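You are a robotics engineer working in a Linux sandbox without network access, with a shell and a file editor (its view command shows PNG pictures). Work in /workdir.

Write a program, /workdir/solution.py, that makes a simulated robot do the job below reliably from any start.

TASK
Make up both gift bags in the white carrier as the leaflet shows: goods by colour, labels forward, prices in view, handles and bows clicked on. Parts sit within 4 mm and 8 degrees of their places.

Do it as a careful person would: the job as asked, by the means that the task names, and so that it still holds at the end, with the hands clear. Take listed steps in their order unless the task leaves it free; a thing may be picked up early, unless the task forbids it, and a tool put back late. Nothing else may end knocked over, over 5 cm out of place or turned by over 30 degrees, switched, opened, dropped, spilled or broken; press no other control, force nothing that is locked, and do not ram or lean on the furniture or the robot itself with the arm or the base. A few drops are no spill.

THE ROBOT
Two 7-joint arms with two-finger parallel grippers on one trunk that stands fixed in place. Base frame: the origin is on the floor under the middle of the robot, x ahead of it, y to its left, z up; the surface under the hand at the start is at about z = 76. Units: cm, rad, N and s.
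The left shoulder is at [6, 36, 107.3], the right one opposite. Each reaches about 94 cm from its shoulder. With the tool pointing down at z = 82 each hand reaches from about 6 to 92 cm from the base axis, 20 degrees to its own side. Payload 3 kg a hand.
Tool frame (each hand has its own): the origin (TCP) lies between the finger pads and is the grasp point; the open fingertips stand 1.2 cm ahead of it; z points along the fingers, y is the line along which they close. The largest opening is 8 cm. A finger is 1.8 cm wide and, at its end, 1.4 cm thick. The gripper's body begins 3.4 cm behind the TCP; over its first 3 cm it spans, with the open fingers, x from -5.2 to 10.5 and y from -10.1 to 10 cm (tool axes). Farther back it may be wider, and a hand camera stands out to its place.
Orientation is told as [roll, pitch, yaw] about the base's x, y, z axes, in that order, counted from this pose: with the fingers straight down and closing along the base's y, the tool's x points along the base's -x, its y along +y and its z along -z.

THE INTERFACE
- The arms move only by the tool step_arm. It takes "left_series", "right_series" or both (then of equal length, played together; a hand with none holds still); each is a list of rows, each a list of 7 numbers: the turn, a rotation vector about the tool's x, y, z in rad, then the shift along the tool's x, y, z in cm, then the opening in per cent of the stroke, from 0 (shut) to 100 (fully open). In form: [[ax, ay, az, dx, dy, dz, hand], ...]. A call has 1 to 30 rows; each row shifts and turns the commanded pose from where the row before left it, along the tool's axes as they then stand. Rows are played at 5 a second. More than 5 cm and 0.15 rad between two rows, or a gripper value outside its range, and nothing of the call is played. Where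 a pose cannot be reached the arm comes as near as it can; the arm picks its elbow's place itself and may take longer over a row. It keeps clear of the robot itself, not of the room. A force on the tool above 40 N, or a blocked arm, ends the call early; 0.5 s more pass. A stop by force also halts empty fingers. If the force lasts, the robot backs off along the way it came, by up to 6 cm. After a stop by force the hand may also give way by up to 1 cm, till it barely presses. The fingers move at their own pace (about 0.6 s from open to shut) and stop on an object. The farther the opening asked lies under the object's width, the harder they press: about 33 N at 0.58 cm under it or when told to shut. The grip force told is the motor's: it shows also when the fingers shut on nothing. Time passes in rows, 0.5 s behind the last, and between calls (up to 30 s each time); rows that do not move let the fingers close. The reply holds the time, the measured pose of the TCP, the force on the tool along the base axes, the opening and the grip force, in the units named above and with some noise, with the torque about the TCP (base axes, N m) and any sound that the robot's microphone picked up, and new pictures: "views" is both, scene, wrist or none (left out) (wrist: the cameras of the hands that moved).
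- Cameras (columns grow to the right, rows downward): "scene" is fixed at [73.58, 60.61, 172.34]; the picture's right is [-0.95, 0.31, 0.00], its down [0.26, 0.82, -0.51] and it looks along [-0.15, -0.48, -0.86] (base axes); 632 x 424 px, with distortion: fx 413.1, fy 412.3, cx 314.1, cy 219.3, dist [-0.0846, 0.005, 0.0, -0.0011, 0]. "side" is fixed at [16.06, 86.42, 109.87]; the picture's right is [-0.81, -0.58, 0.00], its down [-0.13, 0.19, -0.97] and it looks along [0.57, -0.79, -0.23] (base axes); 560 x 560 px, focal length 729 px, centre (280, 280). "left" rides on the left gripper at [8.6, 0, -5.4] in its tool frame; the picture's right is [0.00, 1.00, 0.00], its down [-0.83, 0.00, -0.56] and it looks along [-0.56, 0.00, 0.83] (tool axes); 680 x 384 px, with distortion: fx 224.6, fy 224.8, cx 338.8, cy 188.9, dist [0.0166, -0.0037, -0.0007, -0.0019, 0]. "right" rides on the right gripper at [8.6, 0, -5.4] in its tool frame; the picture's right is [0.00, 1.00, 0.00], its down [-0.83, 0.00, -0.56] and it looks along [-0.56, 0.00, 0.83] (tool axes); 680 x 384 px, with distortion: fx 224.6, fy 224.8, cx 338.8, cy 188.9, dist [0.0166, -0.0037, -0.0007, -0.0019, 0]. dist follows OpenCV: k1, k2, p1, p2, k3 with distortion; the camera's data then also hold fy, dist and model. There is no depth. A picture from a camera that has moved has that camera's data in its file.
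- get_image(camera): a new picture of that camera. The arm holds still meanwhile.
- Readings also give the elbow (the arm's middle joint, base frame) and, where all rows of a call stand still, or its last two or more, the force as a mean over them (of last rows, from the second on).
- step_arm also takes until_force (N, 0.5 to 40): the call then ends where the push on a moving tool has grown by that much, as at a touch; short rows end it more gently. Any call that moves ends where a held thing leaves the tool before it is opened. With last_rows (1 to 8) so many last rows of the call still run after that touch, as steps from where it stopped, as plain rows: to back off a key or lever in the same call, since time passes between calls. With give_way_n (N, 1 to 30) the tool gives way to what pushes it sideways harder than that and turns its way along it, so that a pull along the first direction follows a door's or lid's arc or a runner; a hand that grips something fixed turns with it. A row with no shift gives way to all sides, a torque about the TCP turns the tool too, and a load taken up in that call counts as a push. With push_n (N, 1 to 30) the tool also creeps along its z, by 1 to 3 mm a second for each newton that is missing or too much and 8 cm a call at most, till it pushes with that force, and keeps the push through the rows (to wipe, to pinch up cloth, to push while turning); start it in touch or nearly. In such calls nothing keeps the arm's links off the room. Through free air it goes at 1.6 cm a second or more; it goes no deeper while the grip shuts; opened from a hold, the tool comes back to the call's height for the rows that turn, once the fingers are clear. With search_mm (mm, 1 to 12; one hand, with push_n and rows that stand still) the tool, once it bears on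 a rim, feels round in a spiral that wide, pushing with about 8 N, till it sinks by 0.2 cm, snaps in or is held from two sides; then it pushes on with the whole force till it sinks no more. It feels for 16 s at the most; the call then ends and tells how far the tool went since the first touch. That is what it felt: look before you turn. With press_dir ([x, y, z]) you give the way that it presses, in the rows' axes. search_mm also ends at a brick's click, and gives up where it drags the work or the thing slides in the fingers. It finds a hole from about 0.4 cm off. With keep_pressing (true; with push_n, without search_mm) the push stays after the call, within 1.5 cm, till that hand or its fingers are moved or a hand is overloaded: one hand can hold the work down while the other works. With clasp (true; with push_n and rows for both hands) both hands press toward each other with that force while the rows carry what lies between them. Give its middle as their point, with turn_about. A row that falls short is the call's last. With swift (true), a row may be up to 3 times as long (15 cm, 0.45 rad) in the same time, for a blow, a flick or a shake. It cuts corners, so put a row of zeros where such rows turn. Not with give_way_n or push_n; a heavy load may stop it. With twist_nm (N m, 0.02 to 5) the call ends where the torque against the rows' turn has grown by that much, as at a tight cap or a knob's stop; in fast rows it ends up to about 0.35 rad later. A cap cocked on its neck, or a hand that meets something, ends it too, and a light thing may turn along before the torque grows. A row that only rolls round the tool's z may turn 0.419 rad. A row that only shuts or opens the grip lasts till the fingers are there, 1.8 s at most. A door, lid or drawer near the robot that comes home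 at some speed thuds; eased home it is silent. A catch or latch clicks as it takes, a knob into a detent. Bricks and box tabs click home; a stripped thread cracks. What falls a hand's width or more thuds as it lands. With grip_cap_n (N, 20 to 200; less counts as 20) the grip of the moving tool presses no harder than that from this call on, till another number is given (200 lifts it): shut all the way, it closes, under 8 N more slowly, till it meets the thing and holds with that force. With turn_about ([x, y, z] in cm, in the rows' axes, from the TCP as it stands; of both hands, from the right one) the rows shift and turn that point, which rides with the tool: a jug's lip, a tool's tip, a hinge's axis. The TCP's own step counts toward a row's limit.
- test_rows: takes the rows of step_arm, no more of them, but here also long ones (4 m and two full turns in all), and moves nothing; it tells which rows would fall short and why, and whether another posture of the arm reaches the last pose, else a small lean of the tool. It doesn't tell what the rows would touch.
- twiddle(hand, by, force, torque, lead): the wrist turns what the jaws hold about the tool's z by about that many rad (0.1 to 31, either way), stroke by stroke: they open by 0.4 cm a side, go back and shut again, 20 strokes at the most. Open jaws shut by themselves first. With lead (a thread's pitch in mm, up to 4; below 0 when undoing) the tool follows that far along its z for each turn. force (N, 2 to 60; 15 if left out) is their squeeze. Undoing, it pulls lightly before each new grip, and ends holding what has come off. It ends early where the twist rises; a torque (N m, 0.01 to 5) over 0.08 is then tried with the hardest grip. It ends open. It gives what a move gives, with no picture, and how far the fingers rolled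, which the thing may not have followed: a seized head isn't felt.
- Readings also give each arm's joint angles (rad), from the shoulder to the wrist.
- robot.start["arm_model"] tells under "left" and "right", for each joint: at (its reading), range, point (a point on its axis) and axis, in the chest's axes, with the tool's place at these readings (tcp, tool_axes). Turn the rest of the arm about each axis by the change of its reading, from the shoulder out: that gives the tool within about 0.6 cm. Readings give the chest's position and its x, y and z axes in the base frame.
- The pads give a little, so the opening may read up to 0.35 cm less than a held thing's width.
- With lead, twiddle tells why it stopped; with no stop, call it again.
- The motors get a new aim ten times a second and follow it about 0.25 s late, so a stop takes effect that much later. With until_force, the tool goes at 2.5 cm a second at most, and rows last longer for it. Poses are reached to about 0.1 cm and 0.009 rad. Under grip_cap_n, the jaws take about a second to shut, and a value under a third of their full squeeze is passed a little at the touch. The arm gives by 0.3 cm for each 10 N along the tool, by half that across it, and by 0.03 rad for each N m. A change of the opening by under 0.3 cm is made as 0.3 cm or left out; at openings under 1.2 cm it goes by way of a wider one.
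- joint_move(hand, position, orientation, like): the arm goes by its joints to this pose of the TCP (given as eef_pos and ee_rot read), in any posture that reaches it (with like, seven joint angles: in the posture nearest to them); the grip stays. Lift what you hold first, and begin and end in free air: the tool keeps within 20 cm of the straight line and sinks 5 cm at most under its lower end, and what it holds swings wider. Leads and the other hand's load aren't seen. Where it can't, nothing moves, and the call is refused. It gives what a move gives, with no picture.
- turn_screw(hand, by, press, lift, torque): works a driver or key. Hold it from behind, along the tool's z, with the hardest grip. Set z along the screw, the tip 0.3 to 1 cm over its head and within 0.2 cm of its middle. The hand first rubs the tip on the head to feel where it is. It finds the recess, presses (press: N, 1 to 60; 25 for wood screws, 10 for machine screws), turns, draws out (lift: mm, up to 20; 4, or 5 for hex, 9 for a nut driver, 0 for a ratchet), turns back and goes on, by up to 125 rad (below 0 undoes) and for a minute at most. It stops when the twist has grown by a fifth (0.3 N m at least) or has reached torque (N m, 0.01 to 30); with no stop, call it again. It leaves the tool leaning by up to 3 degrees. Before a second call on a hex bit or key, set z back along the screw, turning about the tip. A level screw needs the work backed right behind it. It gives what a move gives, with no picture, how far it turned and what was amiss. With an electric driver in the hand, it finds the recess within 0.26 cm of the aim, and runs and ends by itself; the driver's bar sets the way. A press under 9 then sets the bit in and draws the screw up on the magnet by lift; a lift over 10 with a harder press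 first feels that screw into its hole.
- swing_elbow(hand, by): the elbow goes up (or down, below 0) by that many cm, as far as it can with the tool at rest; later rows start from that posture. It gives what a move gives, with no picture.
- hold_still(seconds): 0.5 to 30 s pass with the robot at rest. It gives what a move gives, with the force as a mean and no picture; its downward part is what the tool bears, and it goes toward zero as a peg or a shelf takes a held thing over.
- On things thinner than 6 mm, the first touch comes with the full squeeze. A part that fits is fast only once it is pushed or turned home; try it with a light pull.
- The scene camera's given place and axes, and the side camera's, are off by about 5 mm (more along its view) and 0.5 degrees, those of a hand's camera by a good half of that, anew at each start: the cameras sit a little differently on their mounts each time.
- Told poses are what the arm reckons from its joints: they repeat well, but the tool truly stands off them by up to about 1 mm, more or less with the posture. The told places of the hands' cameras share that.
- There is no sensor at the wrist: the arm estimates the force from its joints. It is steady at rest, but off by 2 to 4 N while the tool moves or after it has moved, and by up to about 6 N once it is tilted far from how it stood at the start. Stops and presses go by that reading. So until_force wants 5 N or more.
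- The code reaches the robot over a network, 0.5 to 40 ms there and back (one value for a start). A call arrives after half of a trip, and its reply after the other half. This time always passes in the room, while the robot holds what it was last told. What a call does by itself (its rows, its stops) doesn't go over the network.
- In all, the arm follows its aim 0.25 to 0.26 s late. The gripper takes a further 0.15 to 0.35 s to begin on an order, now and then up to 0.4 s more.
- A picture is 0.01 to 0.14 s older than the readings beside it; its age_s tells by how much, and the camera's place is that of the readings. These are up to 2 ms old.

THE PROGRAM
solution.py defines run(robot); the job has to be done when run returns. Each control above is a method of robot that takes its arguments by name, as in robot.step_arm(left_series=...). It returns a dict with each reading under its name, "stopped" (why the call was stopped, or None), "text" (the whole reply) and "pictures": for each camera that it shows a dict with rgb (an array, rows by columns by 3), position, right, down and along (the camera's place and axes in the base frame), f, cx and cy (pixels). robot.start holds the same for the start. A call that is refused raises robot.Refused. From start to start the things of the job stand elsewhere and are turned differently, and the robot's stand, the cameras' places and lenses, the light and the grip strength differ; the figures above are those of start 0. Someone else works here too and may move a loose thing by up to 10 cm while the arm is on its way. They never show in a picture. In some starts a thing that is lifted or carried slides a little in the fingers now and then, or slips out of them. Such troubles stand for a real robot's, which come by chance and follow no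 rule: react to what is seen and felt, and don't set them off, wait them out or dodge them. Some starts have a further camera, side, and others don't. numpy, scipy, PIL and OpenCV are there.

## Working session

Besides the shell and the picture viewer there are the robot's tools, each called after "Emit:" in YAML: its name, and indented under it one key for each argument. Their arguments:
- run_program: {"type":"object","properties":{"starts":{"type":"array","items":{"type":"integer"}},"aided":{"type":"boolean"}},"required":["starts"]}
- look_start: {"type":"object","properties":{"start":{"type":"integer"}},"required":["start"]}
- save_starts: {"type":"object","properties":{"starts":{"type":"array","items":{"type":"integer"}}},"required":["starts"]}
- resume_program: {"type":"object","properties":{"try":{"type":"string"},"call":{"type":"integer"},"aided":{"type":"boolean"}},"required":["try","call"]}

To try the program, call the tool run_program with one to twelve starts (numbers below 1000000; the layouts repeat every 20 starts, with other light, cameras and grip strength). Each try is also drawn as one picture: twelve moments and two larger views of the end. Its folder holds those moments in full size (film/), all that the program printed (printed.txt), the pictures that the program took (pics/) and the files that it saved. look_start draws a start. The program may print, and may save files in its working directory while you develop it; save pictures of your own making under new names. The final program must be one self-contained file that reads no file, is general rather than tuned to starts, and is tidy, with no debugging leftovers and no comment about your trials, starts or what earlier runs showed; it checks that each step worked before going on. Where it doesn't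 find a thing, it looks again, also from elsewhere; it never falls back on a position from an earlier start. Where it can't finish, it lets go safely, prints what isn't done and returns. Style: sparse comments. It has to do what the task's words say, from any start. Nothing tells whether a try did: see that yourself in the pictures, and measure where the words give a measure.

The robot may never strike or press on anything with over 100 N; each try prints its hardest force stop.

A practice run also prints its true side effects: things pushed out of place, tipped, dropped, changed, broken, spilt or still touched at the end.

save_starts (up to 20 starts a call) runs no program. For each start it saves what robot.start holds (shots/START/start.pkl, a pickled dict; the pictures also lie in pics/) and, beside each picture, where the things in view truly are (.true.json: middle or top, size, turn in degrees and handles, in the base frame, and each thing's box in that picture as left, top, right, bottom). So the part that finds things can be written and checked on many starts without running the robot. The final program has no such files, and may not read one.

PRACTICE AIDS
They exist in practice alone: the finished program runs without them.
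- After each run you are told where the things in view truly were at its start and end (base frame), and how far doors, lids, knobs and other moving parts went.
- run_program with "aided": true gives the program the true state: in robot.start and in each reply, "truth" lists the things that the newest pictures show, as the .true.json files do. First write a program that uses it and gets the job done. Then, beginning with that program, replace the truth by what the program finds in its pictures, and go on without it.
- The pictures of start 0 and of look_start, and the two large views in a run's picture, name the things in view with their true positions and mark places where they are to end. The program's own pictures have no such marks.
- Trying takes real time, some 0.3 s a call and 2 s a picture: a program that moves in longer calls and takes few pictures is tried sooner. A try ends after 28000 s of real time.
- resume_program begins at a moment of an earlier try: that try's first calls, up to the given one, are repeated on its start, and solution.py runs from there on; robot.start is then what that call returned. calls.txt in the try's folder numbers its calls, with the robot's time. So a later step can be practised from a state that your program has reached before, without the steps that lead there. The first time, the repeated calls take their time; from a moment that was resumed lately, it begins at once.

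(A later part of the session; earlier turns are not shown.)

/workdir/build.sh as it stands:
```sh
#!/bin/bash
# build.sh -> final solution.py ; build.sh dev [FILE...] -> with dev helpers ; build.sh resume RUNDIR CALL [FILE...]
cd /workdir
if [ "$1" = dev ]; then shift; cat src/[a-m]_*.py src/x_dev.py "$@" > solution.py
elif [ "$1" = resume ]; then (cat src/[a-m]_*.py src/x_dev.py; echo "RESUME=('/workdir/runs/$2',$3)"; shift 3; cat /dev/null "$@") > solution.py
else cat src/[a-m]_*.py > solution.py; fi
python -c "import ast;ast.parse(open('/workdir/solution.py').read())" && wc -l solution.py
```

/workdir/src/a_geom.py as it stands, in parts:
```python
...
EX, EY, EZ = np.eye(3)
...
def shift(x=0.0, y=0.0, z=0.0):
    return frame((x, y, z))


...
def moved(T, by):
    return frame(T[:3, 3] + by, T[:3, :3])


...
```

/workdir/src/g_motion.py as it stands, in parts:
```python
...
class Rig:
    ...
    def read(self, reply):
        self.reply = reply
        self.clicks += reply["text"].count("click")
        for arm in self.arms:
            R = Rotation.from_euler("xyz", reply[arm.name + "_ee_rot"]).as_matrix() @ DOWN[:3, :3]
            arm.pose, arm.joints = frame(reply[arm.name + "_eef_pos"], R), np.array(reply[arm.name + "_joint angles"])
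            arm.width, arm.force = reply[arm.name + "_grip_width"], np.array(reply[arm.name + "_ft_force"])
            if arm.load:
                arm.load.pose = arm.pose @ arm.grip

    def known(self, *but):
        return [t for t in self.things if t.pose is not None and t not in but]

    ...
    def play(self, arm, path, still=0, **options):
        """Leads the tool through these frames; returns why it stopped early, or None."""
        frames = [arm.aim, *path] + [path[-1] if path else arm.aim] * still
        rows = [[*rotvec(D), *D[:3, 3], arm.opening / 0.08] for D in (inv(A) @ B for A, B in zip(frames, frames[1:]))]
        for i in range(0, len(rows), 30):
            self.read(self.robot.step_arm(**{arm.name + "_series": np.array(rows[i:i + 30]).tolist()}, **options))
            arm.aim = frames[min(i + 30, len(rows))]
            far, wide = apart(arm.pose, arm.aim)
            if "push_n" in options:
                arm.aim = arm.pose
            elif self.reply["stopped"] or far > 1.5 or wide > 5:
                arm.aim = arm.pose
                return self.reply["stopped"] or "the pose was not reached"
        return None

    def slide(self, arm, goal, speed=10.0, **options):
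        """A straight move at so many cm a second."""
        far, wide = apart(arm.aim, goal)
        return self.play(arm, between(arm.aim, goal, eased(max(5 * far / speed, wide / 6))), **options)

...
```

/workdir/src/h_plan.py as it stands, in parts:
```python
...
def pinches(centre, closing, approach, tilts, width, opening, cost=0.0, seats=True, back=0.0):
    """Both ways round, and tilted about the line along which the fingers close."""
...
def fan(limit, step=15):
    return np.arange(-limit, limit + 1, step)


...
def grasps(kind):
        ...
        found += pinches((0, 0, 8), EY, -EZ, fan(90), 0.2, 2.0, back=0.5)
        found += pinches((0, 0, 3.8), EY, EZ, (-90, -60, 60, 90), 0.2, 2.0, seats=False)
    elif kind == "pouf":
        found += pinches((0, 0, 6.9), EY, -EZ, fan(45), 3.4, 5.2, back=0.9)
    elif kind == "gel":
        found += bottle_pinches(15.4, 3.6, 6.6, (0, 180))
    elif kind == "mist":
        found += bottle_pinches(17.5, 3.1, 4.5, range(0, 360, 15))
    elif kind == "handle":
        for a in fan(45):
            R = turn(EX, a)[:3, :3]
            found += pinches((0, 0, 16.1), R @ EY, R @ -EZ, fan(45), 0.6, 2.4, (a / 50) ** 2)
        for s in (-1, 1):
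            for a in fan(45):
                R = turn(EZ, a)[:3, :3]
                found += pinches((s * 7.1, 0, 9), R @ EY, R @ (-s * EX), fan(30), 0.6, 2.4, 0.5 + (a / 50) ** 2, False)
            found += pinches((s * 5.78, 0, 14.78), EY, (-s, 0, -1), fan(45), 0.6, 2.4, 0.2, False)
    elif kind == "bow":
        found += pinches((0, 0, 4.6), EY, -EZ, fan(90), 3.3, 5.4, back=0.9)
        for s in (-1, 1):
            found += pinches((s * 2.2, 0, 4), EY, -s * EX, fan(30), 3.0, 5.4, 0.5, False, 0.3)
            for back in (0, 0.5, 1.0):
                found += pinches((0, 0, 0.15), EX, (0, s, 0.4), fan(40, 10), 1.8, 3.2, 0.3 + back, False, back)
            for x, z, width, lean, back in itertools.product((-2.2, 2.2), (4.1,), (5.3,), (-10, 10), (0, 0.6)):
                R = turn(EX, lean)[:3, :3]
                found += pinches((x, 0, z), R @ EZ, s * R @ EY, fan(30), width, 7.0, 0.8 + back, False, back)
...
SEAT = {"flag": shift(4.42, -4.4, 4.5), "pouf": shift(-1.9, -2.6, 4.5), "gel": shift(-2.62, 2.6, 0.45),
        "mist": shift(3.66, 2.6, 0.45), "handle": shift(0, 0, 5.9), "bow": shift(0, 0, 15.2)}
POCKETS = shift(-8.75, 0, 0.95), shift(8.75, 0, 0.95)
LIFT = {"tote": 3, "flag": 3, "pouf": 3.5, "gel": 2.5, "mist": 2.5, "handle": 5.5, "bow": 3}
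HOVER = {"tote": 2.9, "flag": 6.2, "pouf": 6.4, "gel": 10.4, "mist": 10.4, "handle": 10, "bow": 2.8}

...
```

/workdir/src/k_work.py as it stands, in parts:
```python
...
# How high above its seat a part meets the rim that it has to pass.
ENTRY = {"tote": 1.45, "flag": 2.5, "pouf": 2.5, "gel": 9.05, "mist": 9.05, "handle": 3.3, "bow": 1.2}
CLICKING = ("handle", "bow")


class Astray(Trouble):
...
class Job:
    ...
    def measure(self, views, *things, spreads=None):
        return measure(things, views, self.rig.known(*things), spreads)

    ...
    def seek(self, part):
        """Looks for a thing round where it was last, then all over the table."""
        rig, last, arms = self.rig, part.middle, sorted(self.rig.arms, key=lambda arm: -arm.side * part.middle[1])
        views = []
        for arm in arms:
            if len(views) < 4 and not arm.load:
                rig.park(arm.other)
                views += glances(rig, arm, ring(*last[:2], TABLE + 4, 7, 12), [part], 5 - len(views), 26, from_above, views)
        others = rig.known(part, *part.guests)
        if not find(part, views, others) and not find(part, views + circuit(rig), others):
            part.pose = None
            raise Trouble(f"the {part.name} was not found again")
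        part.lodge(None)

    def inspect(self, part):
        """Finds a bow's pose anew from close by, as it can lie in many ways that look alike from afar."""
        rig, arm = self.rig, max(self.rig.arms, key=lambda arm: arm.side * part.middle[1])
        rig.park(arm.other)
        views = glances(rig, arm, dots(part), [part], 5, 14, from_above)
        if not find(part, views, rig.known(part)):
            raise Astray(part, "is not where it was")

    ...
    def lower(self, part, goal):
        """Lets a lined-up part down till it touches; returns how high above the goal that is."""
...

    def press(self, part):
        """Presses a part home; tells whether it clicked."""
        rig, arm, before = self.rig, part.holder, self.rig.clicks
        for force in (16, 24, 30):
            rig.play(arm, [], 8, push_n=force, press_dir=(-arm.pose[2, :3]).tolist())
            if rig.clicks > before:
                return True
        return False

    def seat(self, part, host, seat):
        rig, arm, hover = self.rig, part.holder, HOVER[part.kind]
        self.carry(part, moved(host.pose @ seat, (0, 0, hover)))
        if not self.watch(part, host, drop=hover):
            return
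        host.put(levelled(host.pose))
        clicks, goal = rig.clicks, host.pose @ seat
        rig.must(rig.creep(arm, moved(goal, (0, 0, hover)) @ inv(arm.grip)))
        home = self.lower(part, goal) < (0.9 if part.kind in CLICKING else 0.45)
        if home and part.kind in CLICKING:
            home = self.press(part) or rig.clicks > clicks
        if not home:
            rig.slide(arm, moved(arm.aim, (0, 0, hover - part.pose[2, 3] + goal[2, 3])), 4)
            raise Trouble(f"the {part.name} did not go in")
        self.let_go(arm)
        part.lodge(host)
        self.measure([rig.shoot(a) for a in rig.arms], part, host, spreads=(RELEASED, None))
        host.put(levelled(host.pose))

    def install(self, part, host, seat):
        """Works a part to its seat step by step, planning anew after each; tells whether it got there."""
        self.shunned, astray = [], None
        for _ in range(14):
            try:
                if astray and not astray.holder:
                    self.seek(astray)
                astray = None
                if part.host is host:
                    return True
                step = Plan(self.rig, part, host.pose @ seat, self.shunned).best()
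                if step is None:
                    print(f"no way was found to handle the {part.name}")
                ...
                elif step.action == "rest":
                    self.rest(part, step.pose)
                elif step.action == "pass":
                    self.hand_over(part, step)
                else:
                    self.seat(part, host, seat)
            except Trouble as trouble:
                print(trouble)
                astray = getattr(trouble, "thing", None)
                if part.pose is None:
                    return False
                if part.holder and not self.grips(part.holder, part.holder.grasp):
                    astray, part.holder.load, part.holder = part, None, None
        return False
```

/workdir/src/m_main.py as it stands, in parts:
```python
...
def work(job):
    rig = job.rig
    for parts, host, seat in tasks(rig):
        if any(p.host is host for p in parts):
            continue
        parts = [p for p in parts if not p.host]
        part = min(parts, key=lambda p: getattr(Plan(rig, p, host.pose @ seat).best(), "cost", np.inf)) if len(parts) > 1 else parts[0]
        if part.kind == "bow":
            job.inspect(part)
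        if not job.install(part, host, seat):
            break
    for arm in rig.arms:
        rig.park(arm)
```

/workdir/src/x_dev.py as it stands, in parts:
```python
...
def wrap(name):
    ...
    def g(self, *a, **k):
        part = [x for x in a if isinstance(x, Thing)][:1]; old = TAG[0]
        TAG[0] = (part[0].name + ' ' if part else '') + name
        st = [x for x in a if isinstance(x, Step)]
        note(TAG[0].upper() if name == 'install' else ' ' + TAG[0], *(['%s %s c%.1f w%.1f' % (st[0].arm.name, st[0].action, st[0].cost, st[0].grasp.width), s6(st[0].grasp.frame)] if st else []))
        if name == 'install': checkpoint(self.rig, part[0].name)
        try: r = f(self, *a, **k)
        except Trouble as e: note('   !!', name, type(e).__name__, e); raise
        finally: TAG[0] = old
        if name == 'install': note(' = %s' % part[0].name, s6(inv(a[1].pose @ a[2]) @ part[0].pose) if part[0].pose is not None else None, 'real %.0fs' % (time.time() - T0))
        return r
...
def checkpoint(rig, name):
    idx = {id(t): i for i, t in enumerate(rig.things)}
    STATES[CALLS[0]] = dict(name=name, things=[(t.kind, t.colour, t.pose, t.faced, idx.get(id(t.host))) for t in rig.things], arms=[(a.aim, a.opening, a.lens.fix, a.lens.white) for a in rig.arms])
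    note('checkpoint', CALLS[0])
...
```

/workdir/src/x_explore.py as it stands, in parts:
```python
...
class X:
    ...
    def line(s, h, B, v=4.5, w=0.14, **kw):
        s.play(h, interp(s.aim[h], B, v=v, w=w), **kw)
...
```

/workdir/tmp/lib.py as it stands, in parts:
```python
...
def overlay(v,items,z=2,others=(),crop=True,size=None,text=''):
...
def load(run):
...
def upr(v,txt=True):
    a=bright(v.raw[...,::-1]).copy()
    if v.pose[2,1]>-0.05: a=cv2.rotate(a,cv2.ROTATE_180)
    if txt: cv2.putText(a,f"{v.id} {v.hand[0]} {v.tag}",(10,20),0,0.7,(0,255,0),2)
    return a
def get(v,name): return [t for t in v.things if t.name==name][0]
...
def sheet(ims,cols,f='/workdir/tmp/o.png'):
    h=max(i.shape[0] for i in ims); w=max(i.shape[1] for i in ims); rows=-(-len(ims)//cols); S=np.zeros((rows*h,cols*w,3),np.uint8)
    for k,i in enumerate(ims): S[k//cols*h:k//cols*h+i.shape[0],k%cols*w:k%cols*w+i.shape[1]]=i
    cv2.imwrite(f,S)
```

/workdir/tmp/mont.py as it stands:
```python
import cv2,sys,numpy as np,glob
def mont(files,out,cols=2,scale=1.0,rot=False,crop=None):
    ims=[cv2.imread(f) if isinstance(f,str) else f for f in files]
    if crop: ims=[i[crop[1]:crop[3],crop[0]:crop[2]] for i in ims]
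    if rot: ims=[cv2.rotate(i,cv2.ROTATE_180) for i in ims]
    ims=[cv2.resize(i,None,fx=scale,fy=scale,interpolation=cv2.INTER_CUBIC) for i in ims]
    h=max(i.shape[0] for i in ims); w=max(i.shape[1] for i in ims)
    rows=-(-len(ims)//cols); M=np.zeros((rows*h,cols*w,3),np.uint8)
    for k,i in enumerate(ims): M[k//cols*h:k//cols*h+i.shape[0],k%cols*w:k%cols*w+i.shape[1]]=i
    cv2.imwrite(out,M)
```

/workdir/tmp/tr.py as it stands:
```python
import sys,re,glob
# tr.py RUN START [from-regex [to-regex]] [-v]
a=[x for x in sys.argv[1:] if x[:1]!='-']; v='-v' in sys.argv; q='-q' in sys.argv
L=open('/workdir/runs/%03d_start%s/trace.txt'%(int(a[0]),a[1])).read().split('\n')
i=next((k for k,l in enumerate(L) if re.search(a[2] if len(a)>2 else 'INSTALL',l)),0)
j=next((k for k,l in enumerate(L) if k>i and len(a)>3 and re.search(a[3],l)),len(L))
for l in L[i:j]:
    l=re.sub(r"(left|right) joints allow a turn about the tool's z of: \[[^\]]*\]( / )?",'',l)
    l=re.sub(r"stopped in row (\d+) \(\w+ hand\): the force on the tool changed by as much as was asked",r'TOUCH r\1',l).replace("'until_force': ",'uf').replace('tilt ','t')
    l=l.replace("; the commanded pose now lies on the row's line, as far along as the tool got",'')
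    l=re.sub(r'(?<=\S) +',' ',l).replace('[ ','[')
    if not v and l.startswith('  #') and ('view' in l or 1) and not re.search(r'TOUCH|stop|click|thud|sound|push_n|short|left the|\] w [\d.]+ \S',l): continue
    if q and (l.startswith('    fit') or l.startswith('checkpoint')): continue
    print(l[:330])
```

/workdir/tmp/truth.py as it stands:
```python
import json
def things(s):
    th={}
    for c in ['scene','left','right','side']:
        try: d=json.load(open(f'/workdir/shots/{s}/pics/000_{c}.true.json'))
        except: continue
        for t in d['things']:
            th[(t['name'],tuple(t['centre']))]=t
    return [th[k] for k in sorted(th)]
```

```bash
cd /workdir
python - <<'E'
def sub(f,a,b):
    s=open(f).read(); assert a in s,(f,a); open(f,'w').write(s.replace(a,b,1))
s=open('/workdir/src/h_plan.py').read()
i=s.index('    elif kind == "handle":'); j=s.index('    elif kind == "bow":')
s=s[:i]+'''    elif kind == "handle":
        found += pinches((0, 0, 16.1), EY, -EZ, fan(60, 7.5), 0.5, 2.4)
        for s in (-1, 1):
            found += pinches((0, 0, 16.1), EZ, s * EY, fan(45), 0.5, 2.4, 0.5, False)
            found += pinches((s * 5.78, 0, 14.78), EY, (-s, 0, -1), fan(45), 0.5, 2.4, 0.2, False)
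            for closing, approach in ((EY, -s * EX), (EX, EY), (EX, -EY)):
                found += pinches((s * 7.1, 0, 10), closing, approach, fan(45), 0.5, 2.4, 0.5, False)
'''+s[j:]
open('/workdir/src/h_plan.py','w').write(s)
sub('/workdir/src/k_work.py','''        home = self.lower(part, goal) < (0.9 if part.kind in CLICKING else 0.45)
''','''        home = -0.7 < self.lower(part, goal) < (0.9 if part.kind in CLICKING else 0.45)
''')
sub('/workdir/src/k_work.py','''        self.shunned, astray = [], None
        for _ in range(14):
''','''        self.shunned, astray, setbacks = [], None, 0
        for _ in range(20):
''')
sub('/workdir/src/k_work.py','''                astray = getattr(trouble, "thing", None)
                if part.pose is None:
''','''                astray, setbacks = getattr(trouble, "thing", None), setbacks + 1
                if part.pose is None or setbacks > SETBACKS:
''')
sub('/workdir/src/k_work.py','CLICKING = ("handle", "bow")\n','CLICKING = ("handle", "bow")\nSETBACKS = 2\n')
E
cat tmp/plan.py; export OMP_NUM_THREADS=1 OPENBLAS_NUM_THREADS=1; ./build.sh resume 010_start22 262; (python tmp/plan.py handle 0 1 2 3 4 5 6 7 8 9 > tmp/o1.txt & python tmp/plan.py handle 10 11 12 13 14 15 16 17 18 19 > tmp/o2.txt; wait); cat tmp/o1.txt tmp/o2.txt | cut -c1-200
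```

```text
exec(open('tmp/lib.py').read())
RUN={int(r.split('start')[1])%20:r for r in glob.glob('runs/00[789]*')}
def world(s):
    rig=Rig(type('R',(),{'start':pickle.load(open(f'shots/{s}/start.pkl','rb'))})); rig.overview=load(RUN[s])[:16]
    D=[Thing(*t[:3]) for t in pickle.load(open(f'tmp/det{s}.pkl','rb'))]; T=[Thing(*t) for t in pickle.load(open(f'tmp/true{s}.pkl','rb'))]
    rig.things=T+[t for t in D if t.kind in('leaflet','tray','board')]; rig.fences=[clutter(t) for t in D if t.kind=='leaflet']
    for t in T:
        if t.kind=='flag': t.pose=upright(*t.pose[:3,3],heading(t.pose[:3,0]))
    for f,c in zip(sorted([t for t in T if t.kind=='flag'],key=lambda t:t.pose[0,3]),('orange','purple')): f.name=c+' flag'
    return rig,{t.name:t for t in rig.things}
def simulate(rig,p,goal):
    txt=''; st=None
    for _ in range(6):
        st=Plan(rig,p,goal).best()
        if st is None: txt+='!!NONE'; break
        if not p.holder: txt+='%s(%.1f w%.1f)'%(st.arm.name[0].upper(),st.cost,st.grasp.width); a,g=st.arm,st.grasp
        elif st.action=='seat': break
        elif st.action=='rest': p.holder.load=None; p.holder=None; p.pose=st.pose; txt+='_'; continue
        else: p.holder.load=None; a,g=p.holder.other,st.taken; p.pose=st.pose; txt+='>'+a.name[0].upper()+'%.0f'%np.degrees(np.arccos(-g.frame[2,2]))
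        p.holder=a; a.load=p; a.grasp=g; a.grip=inv(g.frame)
    if p.holder: p.holder.load=None; p.holder=None
    return txt
if __name__=='__main__':
  for s in map(int,sys.argv[2:]):
    rig,by=world(s); out=[]; t0=time.time()
    for k in ('tote','flag','pouf','gel','mist','handle','bow'):
        for c in (('orange','purple') if k in('tote','flag','pouf') else COLOURS):
            p=by[c+' '+k]; goal=by['carrier'].pose@POCKETS[COLOURS.index(c)] if k=='tote' else by[c+(' handle' if k=='bow' else ' tote')].pose@SEAT[k]
            if sys.argv[1]=='all' or k in sys.argv[1]: out.append(c[0]+'.'+k[:2]+' '+simulate(rig,p,goal))
            p.pose=goal
    print(s,'%.0fs'%(time.time()-t0),' '.join(o for o in out),flush=True)
2003 solution.py
0 1s p.ha R(1.3 w0.5) o.ha R(1.6 w0.5)
1 1s p.ha R(1.6 w0.5) o.ha R(1.6 w0.5)
2 1s p.ha R(5.7 w0.5)>L45 o.ha R(9.9 w0.5)>L90>R30
3 1s p.ha R(12.4 w0.5)>L90>R52 o.ha R(9.7 w0.5)>L90>R15
4 1s p.ha R(1.0 w0.5) o.ha R(9.6 w0.5)>L90>R0
5 1s p.ha R(0.7 w0.5) o.ha R(0.7 w0.5)
6 1s p.ha R(4.6 w0.5) o.ha R(9.7 w0.5)>L90>R15
7 1s p.ha R(10.6 w0.5)>L60>R45 o.ha R(9.7 w0.5)>L90>R23
8 1s p.ha R(5.7 w0.5)>L45 o.ha R(9.9 w0.5)>L90>R30
9 1s p.ha R(1.6 w0.5) o.ha R(1.6 w0.5)
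10 1s p.ha R(11.2 w0.5)>L90>R45 o.ha R(9.7 w0.5)>L90>R15
11 1s p.ha R(1.8 w0.5) o.ha R(1.6 w0.5)
12 1s p.ha R(10.9 w0.5)>L45>R52 o.ha R(9.7 w0.5)>L90>R15
13 1s p.ha R(2.1 w0.5) o.ha R(9.6 w0.5)>L90>R0
14 1s p.ha R(9.4 w0.5)>L90>R38 o.ha R(9.6 w0.5)>L90>R8
15 1s p.ha R(1.0 w0.5) o.ha R(0.7 w0.5)
16 1s p.ha R(9.2 w0.5)>L90>R30 o.ha R(9.6 w0.5)>L90>R0
17 1s p.ha R(1.0 w0.5) o.ha R(1.4 w0.5)
18 1s p.ha R(0.8 w0.5) o.ha R(9.6 w0.5)>L90>R0
19 1s p.ha R(1.9 w0.5) o.ha R(0.7 w0.5)
```

Emit:
resume_program:
  try: "010_start22"
  call: 262
  aided: true

```text
start 22: the program ran to its end; ended at 681 s after 82 calls; force stops 0; side effects: violet bag on the floor; picture: runs/012_start22/film.png
truly, at the start (base frame, cm): white bag carrier middle [79.0, 4.0, 77.2], turned -90.0 degrees; purple gift tote middle [80.6, 44.7, 81.5], turned -86.0 degrees; violet shower gel middle [68.2, -35.2, 85.3], turned -2.0 degrees; violet body mist middle [75.0, -29.4, 86.5], turned -90.0 degrees; purple rose pouf middle [65.3, 20.6, 80.6], turned -160.0 degrees; price flag middle [79.9, 28.9, 81.5], turned -86.0 degrees; orange gift tote middle [66.9, 43.8, 81.5], turned -86.0 degrees; citrus shower gel middle [75.0, -37.9, 85.3], turned -90.0 degrees; citrus body mist middle [80.5, -22.1, 86.5], turned -8.0 degrees; orange rose pouf middle [72.9, 29.2, 81.4], turned -86.0 degrees; price flag middle [85.4, 29.2, 81.5], turned -86.0 degrees; purple tote handle middle [84.8, -28.5, 85.0], turned -90.0 degrees; purple clip bow middle [63.4, -16.6, 78.1], turned 36.0 degrees; orange tote handle middle [90.3, -28.5, 85.0], turned -90.0 degrees; orange clip bow middle [72.5, -17.7, 78.8], turned -128.0 degrees; water glass middle [65.0, -58.3, 81.3], turned -90.0 degrees
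truly, at the end (base frame, cm): white bag carrier middle [79.0, 4.0, 77.2], turned -90.0 degrees; purple gift tote middle [27.1, 27.2, 4.7], turned -49.0 degrees; violet shower gel middle [27.3, 30.9, 8.9], turned -45.0 degrees; violet body mist middle [31.5, 26.2, 10.1], turned -58.0 degrees; purple rose pouf middle [24.0, 26.3, 7.7], turned -2.0 degrees; price flag middle [74.9, -9.1, 86.2], turned -90.0 degrees; orange gift tote middle [79.1, -4.7, 81.7], turned -90.0 degrees; citrus shower gel middle [81.8, -2.0, 85.9], turned -91.0 degrees; citrus body mist middle [81.7, -8.4, 87.1], turned -91.0 degrees; orange rose pouf middle [76.1, -2.7, 86.1], turned -96.0 degrees; price flag middle [26.4, 20.8, 9.2], turned -49.0 degrees; purple tote handle middle [27.1, 27.2, 14.8], turned -49.0 degrees; purple clip bow middle [63.4, -16.6, 78.1], turned 36.0 degrees; orange tote handle middle [90.3, -28.5, 85.0], turned -90.0 degrees; orange clip bow middle [72.5, -17.7, 78.8], turned -128.0 degrees; water glass middle [65.0, -58.3, 81.3], turned -90.0 degrees
the purple handle did not go in
the purple tote is not where it was
the purple tote was not found again
    if name == 'install': note(' = %s' % part[0].name, s6(inv(a[1].pose @ a[2]) @ part[0].pose) if part[0].pose is not None else None, 'real %.0fs' % (time.time() - T0))
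                                                              ~~~~~~~~~~^~~~~~
ValueError: matmul: Input operand 0 does not have enough dimensions (has 0, gufunc core with signature (n?,k),(k,m?)->(n?,m?) requires 1)

real 308s calls 344
```

```bash
cd /workdir && python tmp/tr.py 12 22 INSTALL -v | head -64
```

```text
PURPLE HANDLE INSTALL
checkpoint 262
 purple handle fetch right pass c5.5 w0.5 [5.78 0.00 14.78|180.0 30.0 0.0]
  #263 506.8 l 17 [39.92 44.08 112.05] F [0.6 0.6 0. ] w 7.99 
  #264 509.8 r 12 [84.69 -37.16 97.04] F [-1.2 -0.4 1.8] w 2.39 
  #265 view 16 r
    fit [16] purple handle s0.82/0.64 n134 d [0.26 0.08 -0.06|-0.0 0.2 -0.5] err [0.09 -0.24 0. ] yaw -0.6 t0.2/0 
  #266 511.1 r 3 [84.79 -36.74 95.51] F [-1.7 -1.2 2.8] w 2.39 
  #267 513.2 r 8 {uf7} [84.79 -35.2 92.95] F [0.2 -1.5 1.8] w 2.39 
  #268 515.2 r 7 {uf6} [84.81 -34.5 91.55] F [0.2 -0.7 0.4] w 2.39 
  #269 516.5 r 2 [84.82 -34.5 91.53] F [0.9 -0.6 0.7] w 0.5 
  #270 518.5 r 7 [84.83 -34.5 97.04] F [-2.1 0.5 -2.5] w 0.5 
 purple handle hand_over right pass c4.3 w0.5 [5.79 0.00 14.70|179.8 30.1 -0.2]
  #271 524.7 r 27 [60.04 -0.83 101.15] F [-1.5 -1.9 0.4] w 0.5 
  #272 view 17 r
  #273 529.4 l 19 [56.35 10.48 105.15] F [-1. 1.5 2.4] w 7.99 
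  #274 view 18 l
  #275 535.0 l 24 [49.06 5.09 106.76] F [0.7 2. 1.3] w 7.99 
  #276 view 19 l
    fit [17, 18, 19] purple handle s0.85/0.86 n589 d [-0.12 0.08 -0.04|-0.3 -0.1 -0.2] err [0.13 0.1 -0.06] yaw -0.3 t30.7/31 
  #277 537.9 l 11 [53.71 1.33 110.56] F [-0.9 2.4 0.3] w 2.41 
  #278 view 20 l
  #279 view 21 r
    fit [20, 21] purple handle s0.80/0.79 n215 d [-0.31 -0.05 0.04|-0.2 0.7 0.2] err [-0.13 0.19 0.11] yaw 0.0 t31.2/31 
  #280 539.2 l 3 [54.14 1.36 109.32] F [-0.2 2.2 0.1] w 2.41 
  #281 541.2 l 7 {uf7} [55.17 1.43 106.57] F [-1. 1.6 0.5] w 2.41 
  #282 543.1 l 7 {uf6} [55.75 1.36 105.15] F [0.4 1.3 -0.1] w 2.41 
  #283 544.5 l 2 [55.74 1.34 105.14] F [-0.9 1.2 0. ] w 0.59 
  #284 545.8 r 2 [60.08 -0.81 101.15] F [-0.4 -1.8 -0.8] w 2.39 
  #285 547.6 r 6 [63.72 -4.45 104.25] F [0.5 0.7 -0.6] w 2.39 
 purple handle seat
  #286 553.3 r 25 [39.93 -43.73 112.31] F [-0.5 -0.6 0.4] w 2.39 
  #287 557.5 l 18 [78.92 12.88 109.1 ] F [-0.9 0.4 1.5] w 0.59 
  #288 view 22 l
  #289 562.3 r 20 [68.13 6.56 100.28] F [-1.7 -0.7 -0.2] w 7.99 
  #290 view 23 r
  #291 567.8 r 23 [79.36 1.93 103.27] F [-0.9 -0.6 0.9] w 7.99 
  #292 view 24 r
    fit [22, 23, 24] purple handle s0.81/0.78/0.81 n350 d [0.27 0.04 0.06|0.2 -0.5 0.1] err [0.05 -0.04 0.08] yaw 0.0 t0.5/1 
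    fit [22, 23, 24] purple tote s0.72/0.71/0.72 n510 d [0.03 -0.03 -0.01|-0.0 0.2 0.3] err [0.12 0.05 0.16] yaw 0.2 t0.1/0 
  #293 569.2 l 2 [78.94 12.89 108.98] F [-0.9 0.8 1.2] w 0.59 
  #294 572.1 l 12 {uf6} [78.97 12.91 103.53] F [-0.8 0.7 3.3] w 0.59 
  #295 573.5 l 4 {uf6} [78.88 12.94 102.64] F [-1.1 0.3 2. ] w 0.59 
  #296 575.4 l 7 {uf6} [78.95 13. 101.56] F [-0.4 1.4 3.3] w 0.59 
  #297 577.0 l 5 {uf6} [78.93 12.85 99.78] F [0.1 0.5 3.4] w 0.59 
  #298 578.4 l 10 {uf6} [78.95 12.88 99.78] F [0.4 0.9 3.5] w 0.59 TOUCH r4
  #299 580.5 l 8 {'push_n': 16, 'press_dir': [0.7, 0.0, 0.71]} [78.96 12.9 99.66] F [-0.7 1.9 15.4] w 0.59 heard: snap
  #300 582.7 l 8 {'push_n': 24, 'press_dir': [0.7, -0.0, 0.71]} [79. 12.91 99.65] F [-2.6 0.7 24.1] w 0.59 
  #301 584.8 l 8 {'push_n': 30, 'press_dir': [0.7, -0.01, 0.71]} [79. 12.92 99.64] F [-0.9 0.7 29.6] w 0.59 
  #302 588.0 l 13 [79.03 12.86 107.45] F [-0.6 0.5 -5.9] w 0.59 
   !! seat Trouble the purple handle did not go in
 purple handle seat
  #303 592.3 r 18 [39.69 -43.56 112.49] F [0.6 0.5 3. ] w 7.99 
  #304 593.7 l 4 [78.91 12.98 109.07] F [-0.9 2. -5.4] w 0.59 
  #305 view 25 l
  #306 598.6 r 20 [68.14 6.56 100.29] F [0. 0.2 0.5] w 7.99 
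  #307 view 26 r
  #308 604.0 r 23 [79.32 1.82 103.23] F [-0.3 -0.2 1. ] w 7.99 
  #309 view 27 r
    fit [25, 26, 27] purple handle s0.67/0.68/0.67 n330 d [0.01 -0.35 -0.05|-2.3 -0.1 -0.1] err [0.07 -0.08 -0.01] yaw -0.9 t2.2/3 
    fit [25, 26, 27] purple tote s0.23/0.19/0.23 n173 d [0.00 0.00 0.00|0.0 0.0 0.0] err [0.91 -0.15 -9.24] yaw 0.2 t0.0/3 LOST
   !! seat Astray the purple tote is not where it was
 purple tote seek
  #310 609.1 l 20 [40.03 44.07 111.98] F [-0.5 1. -7.3] w 0.52 
```

```bash
cd /workdir
python - <<'E'
def sub(f,a,b):
    s=open(f).read(); assert a in s,(f,a); open(f,'w').write(s.replace(a,b,1))
sub('/workdir/src/g_motion.py','reply["text"].count("click")','sum(line.count("click") + line.count("snap") for line in reply["text"].splitlines() if "heard" in line)')
sub('/workdir/src/h_plan.py','"handle": shift(0, 0, 5.9)','"handle": shift(0, 0, 6.6)')
sub('/workdir/src/h_plan.py','"handle": 10,','"handle": 9.3,')
sub('/workdir/src/k_work.py','"handle": 3.3','"handle": 2.55')
sub('/workdir/src/k_work.py','''            if rig.clicks > before:
                return True
        return False
''','''            if rig.clicks > before:
                return True
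        pressed, loads = arm.aim, []
        for height in (0.05, 1):
            rig.slide(arm, moved(pressed, (0, 0, height)), 1, still=3)
            loads.append(arm.force[2])
        rig.slide(arm, pressed, 1)
        return loads[1] < min(loads[0], 0) - 4
''')
sub('/workdir/src/x_dev.py',"if part[0].pose is not None else None","if part[0].pose is not None and a[1].pose is not None else None")
E
./build.sh resume 010_start22 262
```

```text
2008 solution.py
```

Emit:
resume_program:
  try: "010_start22"
  call: 262
  aided: true

```text
start 22: the program ran to its end; ended at 801 s after 139 calls; force stops 0; side effects: none; picture: runs/013_start22/film.png
truly, at the start (base frame, cm): white bag carrier middle [79.0, 4.0, 77.2], turned -90.0 degrees; purple gift tote middle [80.6, 44.7, 81.5], turned -86.0 degrees; violet shower gel middle [68.2, -35.2, 85.3], turned -2.0 degrees; violet body mist middle [75.0, -29.4, 86.5], turned -90.0 degrees; purple rose pouf middle [65.3, 20.6, 80.6], turned -160.0 degrees; price flag middle [79.9, 28.9, 81.5], turned -86.0 degrees; orange gift tote middle [66.9, 43.8, 81.5], turned -86.0 degrees; citrus shower gel middle [75.0, -37.9, 85.3], turned -90.0 degrees; citrus body mist middle [80.5, -22.1, 86.5], turned -8.0 degrees; orange rose pouf middle [72.9, 29.2, 81.4], turned -86.0 degrees; price flag middle [85.4, 29.2, 81.5], turned -86.0 degrees; purple tote handle middle [84.8, -28.5, 85.0], turned -90.0 degrees; purple clip bow middle [63.4, -16.6, 78.1], turned 36.0 degrees; orange tote handle middle [90.3, -28.5, 85.0], turned -90.0 degrees; orange clip bow middle [72.5, -17.7, 78.8], turned -128.0 degrees; water glass middle [65.0, -58.3, 81.3], turned -90.0 degrees
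truly, at the end (base frame, cm): white bag carrier middle [79.0, 4.0, 77.2], turned -90.0 degrees; purple gift tote middle [79.0, 12.8, 81.7], turned -90.0 degrees; violet shower gel middle [81.5, 15.3, 85.9], turned -89.0 degrees; violet body mist middle [81.6, 9.0, 87.1], turned -90.0 degrees; purple rose pouf middle [76.4, 14.8, 86.1], turned -91.0 degrees; price flag middle [74.9, -9.1, 86.2], turned -90.0 degrees; orange gift tote middle [79.1, -4.7, 81.7], turned -90.0 degrees; citrus shower gel middle [81.9, -2.0, 85.9], turned -91.0 degrees; citrus body mist middle [81.8, -8.4, 87.1], turned -91.0 degrees; orange rose pouf middle [76.1, -2.6, 86.1], turned -96.0 degrees; price flag middle [74.4, 8.3, 86.2], turned -90.0 degrees; purple tote handle middle [79.0, 12.8, 91.8], turned -90.0 degrees; purple clip bow middle [63.4, -16.6, 78.1], turned 37.0 degrees; orange tote handle middle [79.2, -4.7, 91.8], turned -90.0 degrees; orange clip bow middle [72.4, -17.6, 78.8], turned -128.0 degrees; water glass middle [65.0, -58.3, 81.3], turned -90.0 degrees
the pose was not reached
the orange handle is not where it was
the orange handle was not found again
real 413s calls 401
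```

```bash
cd /workdir && python tmp/tr.py 13 22 'push_n' 'seek' -v | cut -c1-190 | grep -v " view "; python tmp/tr.py 13 22 'seek' | head
```

```text
  #299 581.6 l 8 {'push_n': 16, 'press_dir': [0.7, 0.02, 0.72]} [79.01 12.83 99.77] F [-1.9 1.5 16.5] w 0.56 heard: snap
  #300 583.4 l 2 [78.99 12.83 99.77] F [0.3 1.3 1.6] w 2.45 
  #301 585.3 l 7 [79.09 17.1 103.29] F [0.3 0.3 1.4] w 2.45 
    fit [25, 26] purple handle s0.70/0.72/0.70 n225 d [-0.12 -0.03 -0.05|-0.3 -0.0 -0.5] err [0.03 0.11 -0.01] yaw 0.2 t0.3/0 
    fit [25, 26] purple tote s0.79/0.58/0.79 n55 d [-0.17 0.06 0.02|0.0 0.0 0.2] err [0.07 0.2 0.18] yaw 0.4 t0.1/0 
 = purple handle [0.08 -0.08 -0.14|-0.3 0.0 -0.2] real 116s
ORANGE HANDLE INSTALL
checkpoint 303
 orange handle fetch right pass c9.8 w0.5 [7.10 0.00 10.00|180.0 -45.0 90.0]
  #304 592.9 r 30 [85.89 -35.49 91.31] F [-2.9 1.8 1.3] w 2.36 
  #305 593.7 r 1 [85.89 -35.52 91.31] F [-2.9 1.8 1.3] w 2.36 
    fit [27] orange handle s0.79/0.79 n206 d [0.02 -0.09 -0.17|0.4 0.2 0.2] err [-0.19 0.06 -0.14] yaw 0.1 t0.1/0 
  #307 594.9 r 3 [86.92 -35.58 89.84] F [-1.9 -0.6 1.1] w 2.36 
  #308 597.1 r 8 {uf7} [89.05 -35.56 87.75] F [-1.9 1.8 1.8] w 2.36 
  #309 599.0 r 7 {uf6} [90.16 -35.57 86.57] F [-0.2 0.6 1.7] w 2.36 
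  #310 600.4 r 2 [90.16 -35.6 86.58] F [-0.1 0.1 1.7] w 0.5 
  #311 602.4 r 7 [90.13 -35.54 92.11] F [-0.9 1. 1.1] w 0.5 
 orange handle hand_over right pass c8.2 w0.5 [7.15 0.04 9.93|180.0 -45.1 90.1]
  #312 608.0 r 24 [56.05 -5.76 99.66] F [-2.4 0. 1.2] w 0.5 
  #314 611.2 l 12 [62.6 7.31 110.47] F [-1.9 -0.7 2.3] w 7.97 
  #316 617.6 l 28 [49.29 9.31 108.38] F [0.8 1.7 2.5] w 7.97 
    fit [28, 29, 30] orange handle s0.86/0.86 n571 d [-0.03 0.15 0.30|-0.1 0.8 0.3] err [-0. 0.04 0.1 ] yaw 0.0 t72.9/73 
  #318 621.0 l 13 [62.14 11.16 108.5 ] F [-2.1 -0.8 3.4] w 2.45 
    fit [31, 32] orange handle s0.77/0.80 n253 d [-0.01 0.06 -0.21|-0.0 0.1 -0.5] err [-0.15 0.17 0.01] yaw -0.4 t73.0/73 
  #321 622.3 l 3 [61.67 9.87 108.46] F [-1.5 0.2 2.7] w 2.45 
  #322 624.5 l 8 {uf7} [60.69 7.37 107.03] F [-1.8 0.7 2.7] w 2.45 
  #323 626.2 l 6 {uf6} [60.3 6.17 106.25] F [-1.8 0.7 4.1] w 2.45 
  #324 627.6 l 2 [60.3 6.18 106.25] F [-1.8 0.7 4. ] w 0.49 
  #325 628.9 r 2 [56.06 -5.76 99.65] F [-0.8 -0.3 -0.7] w 2.39 
  #326 630.9 r 7 [57.69 -8.99 104.44] F [-1.1 -1.3 -0.9] w 2.39 
 orange handle hand_over left pass c3.7 w0.5 [-7.11 0.03 9.95|7.7 89.8 7.4]
  #327 637.6 r 30 [41.66 -42.83 111.42] F [-0.3 -1.5 -1.6] w 2.39 
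  #328 638.6 r 2 [39.94 -43.61 112.44] F [0.4 -1.6 -0.2] w 2.39 
  #329 640.6 r joint_move {'hand': 'right'} [40.03 -43.97 111.93] F [1. -1.3 3.2] w 2.39 
  #330 644.8 l 18 [54.33 2.81 103.76] F [1.4 3.3 2.2] w 0.45 
  #332 650.2 r 23 [63.71 -3.33 103.48] F [-0.5 0.1 -1.3] w 7.99 
  #334 656.9 r 29 [51.57 -10.74 107.08] F [-1.1 0.3 -0.7] w 7.99 
    fit [33, 34, 35] orange handle s0.74/0.75 n455 d [0.23 0.14 -0.11|0.1 1.2 0.1] err [-0.03 0.09 0.2 ] yaw -0.8 t64.9/65 
  #336 661.5 r 19 [65.66 -6.87 101.01] F [1.9 -2.7 -0.9] w 2.36 
    fit [36, 37] orange handle s0.78/0.78 n178 d [0.14 0.00 0.09|0.1 -0.6 -0.1] err [0.07 0.02 0.13] yaw -1.5 t64.5/65 
  #339 662.8 r 3 [64.73 -5.82 100.82] F [-1.2 -1.7 -2. ] w 2.36 
  #340 664.8 r 7 {uf7} [62.71 -3.67 100.59] F [0.7 -2. -0.5] w 2.36 
  #341 666.7 r 7 {uf6} [61.8 -2.51 100.34] F [0.4 -0.2 -3.6] w 2.36 
  #342 668.3 r 2 [61.78 -2.52 100.39] F [-1.1 -3.2 -2.1] w 0.52 
  #343 669.6 l 2 [54.31 2.83 103.78] F [0.6 2.4 1.3] w 2.45 
  #344 671.4 l 6 [50.79 3.43 108.56] F [0.1 1.7 0.1] w 2.45 
 orange handle seat
  #345 674.6 l 13 [40.05 44.28 111.15] F [-0.9 0.5 0.6] w 2.45 
  #346 679.9 r 23 [78.95 -4.74 108.99] F [-1.4 0.2 -1.4] w 0.52 
  #348 684.3 l 18 [68.13 1.89 99.44] F [1.1 2.4 1.3] w 7.99 
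  #350 688.6 l 17 [76.5 6.13 102.38] F [0. 0.9 1.2] w 7.99 
    fit [38, 39, 40] orange handle s0.81/0.81/0.81 n482 d [-0.21 0.01 -0.13|-0.4 1.3 -0.2] err [-0.01 0.25 -0.02] yaw 0.0 t1.5/1 
    fit [38, 39, 40] orange tote s0.55/0.46/0.55 n515 d [-0.09 -0.08 0.03|-0.5 -0.2 0.1] err [0.15 0.19 0.11] yaw 0.2 t0.3/0 
  #352 690.0 r 2 [79.25 -4.61 109.17] F [0.1 -0.7 -0.1] w 0.52 
  #353 693.1 r 13 {uf6} [79.15 -4.6 103.66] F [-1.2 1. 0.1] w 0.52 
  #354 694.7 r 5 {uf6} [79.11 -4.6 102.67] F [-1. -1. 1.9] w 0.52 
  #355 696.6 r 7 {uf6} [79.14 -4.57 101.7 ] F [0.5 0.7 0.4] w 0.52 
  #356 698.0 r 4 {uf6} [79.16 -4.58 100.55] F [1.4 1.1 1.8] w 0.52 
  #357 700.2 r 10 {uf6} [79.16 -4.57 99.8 ] F [0.2 0.5 1.3] w 0.52 heard: snap / TOUCH r8
  #358 702.3 r 8 {'push_n': 16, 'press_dir': [0.37, 0.0, 0.93]} [79.14 -4.59 99.78] F [-1.9 1. 15.9] w 0.52 
  #359 704.5 r 8 {'push_n': 24, 'press_dir': [0.37, 0.01, 0.93]} [79.16 -4.58 99.78] F [-4.8 0.3 24.1] w 0.52 
  #360 706.6 r 8 {'push_n': 30, 'press_dir': [0.37, 0.02, 0.93]} [79.18 -4.57 99.78] F [-6.8 -0.2 29.6] w 0.52 
  #361 708.2 r 5 [79.18 -4.56 99.77] F [-8.2 -0.8 30.7] w 0.52 
  #362 710.5 r 9 [79.17 -4.55 99.77] F [-4.8 0.5 18.2] w 0.52 
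  #363 712.5 r 7 [79.16 -4.55 99.76] F [-6.4 0.9 31.5] w 0.52 
  #364 714.9 r 2 [79.14 -4.56 99.77] F [-0.5 0. 0.1] w 2.41 
  #365 716.8 r 7 [79.16 -6.79 103.26] F [0.4 -0.4 0.6] w 2.41 
   !! seat Trouble the pose was not reached
 orange handle fetch right seat c1.5 w0.5 [0.00 0.00 16.10|180.0 30.0 0.0]
  #366 718.7 r 5 [79.18 -7.45 104.81] F [0. 0.2 0.4] w 2.41 
    fit [41] orange handle s0.44/0.52 n76 d [-0.00 0.00 -0.00|0.0 0.0 0.0] err [0.22 0.3 -0.05] yaw 0.4 t1.0/0 LOST
   !! fetch Astray the orange handle is not where it was
 orange handle seek
    find orange handle False s0.20 err [0.22 0.3 -0.05] yaw 0.4 t1.0/0
    find orange handle False s0.35 err [0.22 0.3 -0.05] yaw 0.4 t1.0/0
   !! seek Trouble the orange handle was not found again
 = orange handle None real 409s
```

```bash
cd /workdir
python - <<'E'
def sub(f,a,b):
    s=open(f).read(); assert a in s,(f,a); open(f,'w').write(s.replace(a,b,1))
f='/workdir/src/k_work.py'; s=open(f).read()
i=s.index('    def press(self, part):'); j=s.index('    def seat(self')
s=s[:i]+'''    def press(self, part, clicks):
        """Presses a part home, harder each time; tells whether it has clicked or else withstands a light pull."""
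        rig, arm = self.rig, part.holder
        for force in (13, 21, 31):
            if rig.clicks == clicks:
                rig.slide(arm, moved(arm.aim, (0, 0, -0.4 - force / 12)), 0.8, until_force=force)
        if rig.clicks > clicks:
            return True
        home, loads = arm.pose, []
        for height in (0.1, 1):
            rig.slide(arm, moved(home, (0, 0, height)), 1, still=3)
            loads.append(arm.force[2])
        rig.slide(arm, home, 1, until_force=12)
        return loads[1] < min(loads[0], 0) - 3.5

'''+s[j:]
open(f,'w').write(s)
sub(f,"home = self.press(part) or rig.clicks > clicks","home = self.press(part, clicks)")
sub(f,'''        others = rig.known(part, *part.guests)
''','''        others = rig.known(part, *part.guests)
        if not measure([part], views, others):
            return
''')
sub('/workdir/src/g_motion.py','''            if "push_n" in options:
                arm.aim = arm.pose
            elif self.reply["stopped"] or far > 1.5 or wide > 5:''','''            if self.reply["stopped"] or far > 1.5 or wide > 5:''')
sub('/workdir/src/m_main.py','''            job.inspect(part)
''','''            job.inspect(part)
''')
sub('/workdir/src/x_dev.py',"if name == 'install': checkpoint(self.rig, part[0].name)","if name in ('install', 'inspect'): checkpoint(self.rig, part[0].name)")
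E
./build.sh resume 010_start22 262
```

```text
2009 solution.py
```

Emit:
resume_program:
  try: "010_start22"
  call: 262
  aided: true

```text
start 22: the program ran to its end; ended at 832 s after 142 calls; force stops 0; side effects: violet bow is still touched; picture: runs/014_start22/film.png
truly, at the start (base frame, cm): white bag carrier middle [79.0, 4.0, 77.2], turned -90.0 degrees; purple gift tote middle [80.6, 44.7, 81.5], turned -86.0 degrees; violet shower gel middle [68.2, -35.2, 85.3], turned -2.0 degrees; violet body mist middle [75.0, -29.4, 86.5], turned -90.0 degrees; purple rose pouf middle [65.3, 20.6, 80.6], turned -160.0 degrees; price flag middle [79.9, 28.9, 81.5], turned -86.0 degrees; orange gift tote middle [66.9, 43.8, 81.5], turned -86.0 degrees; citrus shower gel middle [75.0, -37.9, 85.3], turned -90.0 degrees; citrus body mist middle [80.5, -22.1, 86.5], turned -8.0 degrees; orange rose pouf middle [72.9, 29.2, 81.4], turned -86.0 degrees; price flag middle [85.4, 29.2, 81.5], turned -86.0 degrees; purple tote handle middle [84.8, -28.5, 85.0], turned -90.0 degrees; purple clip bow middle [63.4, -16.6, 78.1], turned 36.0 degrees; orange tote handle middle [90.3, -28.5, 85.0], turned -90.0 degrees; orange clip bow middle [72.5, -17.7, 78.8], turned -128.0 degrees; water glass middle [65.0, -58.3, 81.3], turned -90.0 degrees
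truly, at the end (base frame, cm): white bag carrier middle [79.0, 4.0, 77.2], turned -90.0 degrees; purple gift tote middle [78.9, 12.7, 81.7], turned -90.0 degrees; violet shower gel middle [81.5, 15.3, 85.9], turned -89.0 degrees; violet body mist middle [81.6, 9.0, 87.1], turned -90.0 degrees; purple rose pouf middle [76.4, 14.7, 86.1], turned -91.0 degrees; price flag middle [74.9, -9.1, 86.2], turned -90.0 degrees; orange gift tote middle [79.1, -4.7, 81.7], turned -90.0 degrees; citrus shower gel middle [81.8, -2.0, 85.9], turned -91.0 degrees; citrus body mist middle [81.7, -8.4, 87.1], turned -91.0 degrees; orange rose pouf middle [76.1, -2.7, 86.1], turned -96.0 degrees; price flag middle [74.4, 8.3, 86.2], turned -90.0 degrees; purple tote handle middle [79.0, 12.7, 91.8], turned -90.0 degrees; purple clip bow middle [43.1, -43.7, 110.6], turned 90.0 degrees; orange tote handle middle [79.1, -4.7, 91.8], turned -90.0 degrees; orange clip bow middle [72.5, -17.7, 78.8], turned -128.0 degrees; water glass middle [65.0, -58.3, 81.3], turned -90.0 degrees
the purple bow is not where it was
the purple bow is not where it was
the purple bow is not where it was
real 497s calls 404
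```

```bash
cd /workdir && python tmp/tr.py 14 22 INSTALL 'inspect' | grep -i "touch\|snap\| = " | cut -c1-170;  python tmp/tr.py 14 22 'inspect' -v | cut -c1-190 | head -40
cat > tmp/vw.py <<'E'
exec(open('/workdir/tmp/lib.py').read())
# vw.py RUN START 'name' size cols ids...   (name '-' = whole pictures)
V=load('/workdir/runs/%03d_start%s'%(int(sys.argv[1]),sys.argv[2])); name=sys.argv[3]; ims=[]
for k in map(int,sys.argv[6:]):
    if name=='-': ims.append(cv2.resize(upr(V[k]),None,fx=float(sys.argv[4]),fy=float(sys.argv[4]),interpolation=cv2.INTER_AREA)); continue
    nxt=name.endswith('+'); t=get(V[min(len(V)-1,int(name.split('@')[1]))] if '@' in name else V[k],name.split('@')[0])
    ims.append(overlay(V[k],[(t.shape,t.pose)],3,size=int(sys.argv[4]),text=str(k)))
sheet(ims,int(sys.argv[5]))
E
```

```text
  #298 579.1 l 10 {uf6} [78.92 12.83 99.92] F [-0.1 1. 2.8] w 0.56 TOUCH r8
  #299 581.2 l 11 {uf13} [78.98 12.89 99.78] F [0.2 -0.1 2.7] w 0.56 heard: snap / TOUCH r8
 = purple handle [0.11 -0.03 -0.19|0.1 -0.6 -0.2] real 136s
  #357 704.5 r 11 {uf6} [79.16 -4.71 99.98] F [0.8 -0.8 2. ] w 0.52 TOUCH r8
  #358 706.7 r 11 {uf13} [79.12 -4.76 99.85] F [-0.3 -0.7 1.8] w 0.52 heard: snap / TOUCH r8
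 = orange handle [-0.31 -0.08 -0.02|-0.2 1.3 0.5] real 325s
 purple bow inspect
checkpoint 362
  #363 714.6 l 18 [39.92 44. 112.26] F [-1. -0.2 -0.4] w 7.99 
  #364 718.7 r 16 [63.72 -16.45 84.3 ] F [0.2 0.5 2.6] w 7.96 
  #365 view 43 r
  #366 724.1 r 23 [62.73 -15.74 84.17] F [0.9 -1.1 1.8] w 7.96 
  #367 view 44 r
  #368 731.0 r 30 [64.78 -15.96 94.55] F [1.2 1.2 2.2] w 7.96 
  #369 734.4 r 14 [65.18 -16.75 84.15] F [-0.7 -1.5 0.7] w 7.96 
  #370 view 45 r
  #371 741.0 r 29 [62.49 -17.46 84.17] F [-0.8 -0.7 0.8] w 7.96 
  #372 view 46 r
  #373 748.0 r 30 [52.49 -15.12 97.81] F [1.3 -0.4 1. ] w 7.96 
  #374 750.3 r 9 [64.44 -15.58 84.12] F [-0.2 -0.2 0. ] w 7.96 
  #375 view 47 r
    find purple bow True s0.56 [61.34 -13.79 77.71|82.6 2.2 37.9] err [0.09 0.09 0.05] yaw 1.9 t82.7/80
PURPLE BOW INSTALL
checkpoint 375
 purple bow fetch right pass c5.0 w1.8 [0.00 0.49 0.05|0.0 78.2 -90.0]
  #376 760.1 r 30 [58.21 -13.6 85.29] F [1. -0.1 3. ] w 3.2 
  #377 764.5 r 19 [60.45 -12.02 83.86] F [-0.2 0.7 -0.4] w 3.2 
  #378 view 48 r
    fit [48] purple bow s0.68/0.66 n99 d [-0.10 -0.13 0.07|1.2 -1.4 0.2] err [0.05 -0.04 -0.06] yaw 0.6 t83.8/80 
  #379 765.8 r 3 [60.53 -12.66 82.45] F [-0.3 0.3 2.1] w 3.2 
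  #380 767.9 r 8 {uf7} [61.21 -13.52 79.59] F [0.1 -0.7 1.3] w 3.2 
  #381 769.6 r 6 {uf6} [61.39 -13.8 78.1 ] F [0.2 -0.8 0.5] w 3.2 
  #382 771.0 r 2 [61.39 -13.8 78.1 ] F [1.3 1.1 1.8] w 1.1 
  #383 772.6 r 5 [61.43 -13.82 81.14] F [-1.1 -0.3 1.5] w 1.1 
 purple bow hand_over right pass c3.4 w1.8 [0.04 0.44 0.01|0.2 78.1 -90.1]
  #384 779.4 r 30 [57.81 0.13 96. ] F [0.2 -0.5 -1.8] w 1.1 
  #385 782.5 r 13 [59.32 -0.23 100.46] F [-0.8 -1.9 -3.1] w 1.1 
  #386 view 49 r
  #387 786.5 l 16 [51.42 3.79 108.92] F [0.2 3. 0.2] w 7.99 
  #388 view 50 l
  #389 792.0 l 24 [61.09 6.36 108.88] F [-0.5 -0.3 2. ] w 7.99 
  #390 view 51 l
    fit [49, 50, 51] purple bow s0.32/0.28/0.24/0.08 n32 d [0.00 -0.00 0.00|0.0 0.0 0.0] err [0.08 -0.02 0.09] yaw 0.2 t25.1/26 LOST
   !! hand_over Astray the purple bow is not where it was
 purple bow hand_over right pass c3.4 w1.8 [0.04 0.44 0.01|0.2 78.1 -90.1]
  #391 797.5 l 19 [39.98 43.9 112.29] F [-0.1 0.5 0. ] w 7.99 
```

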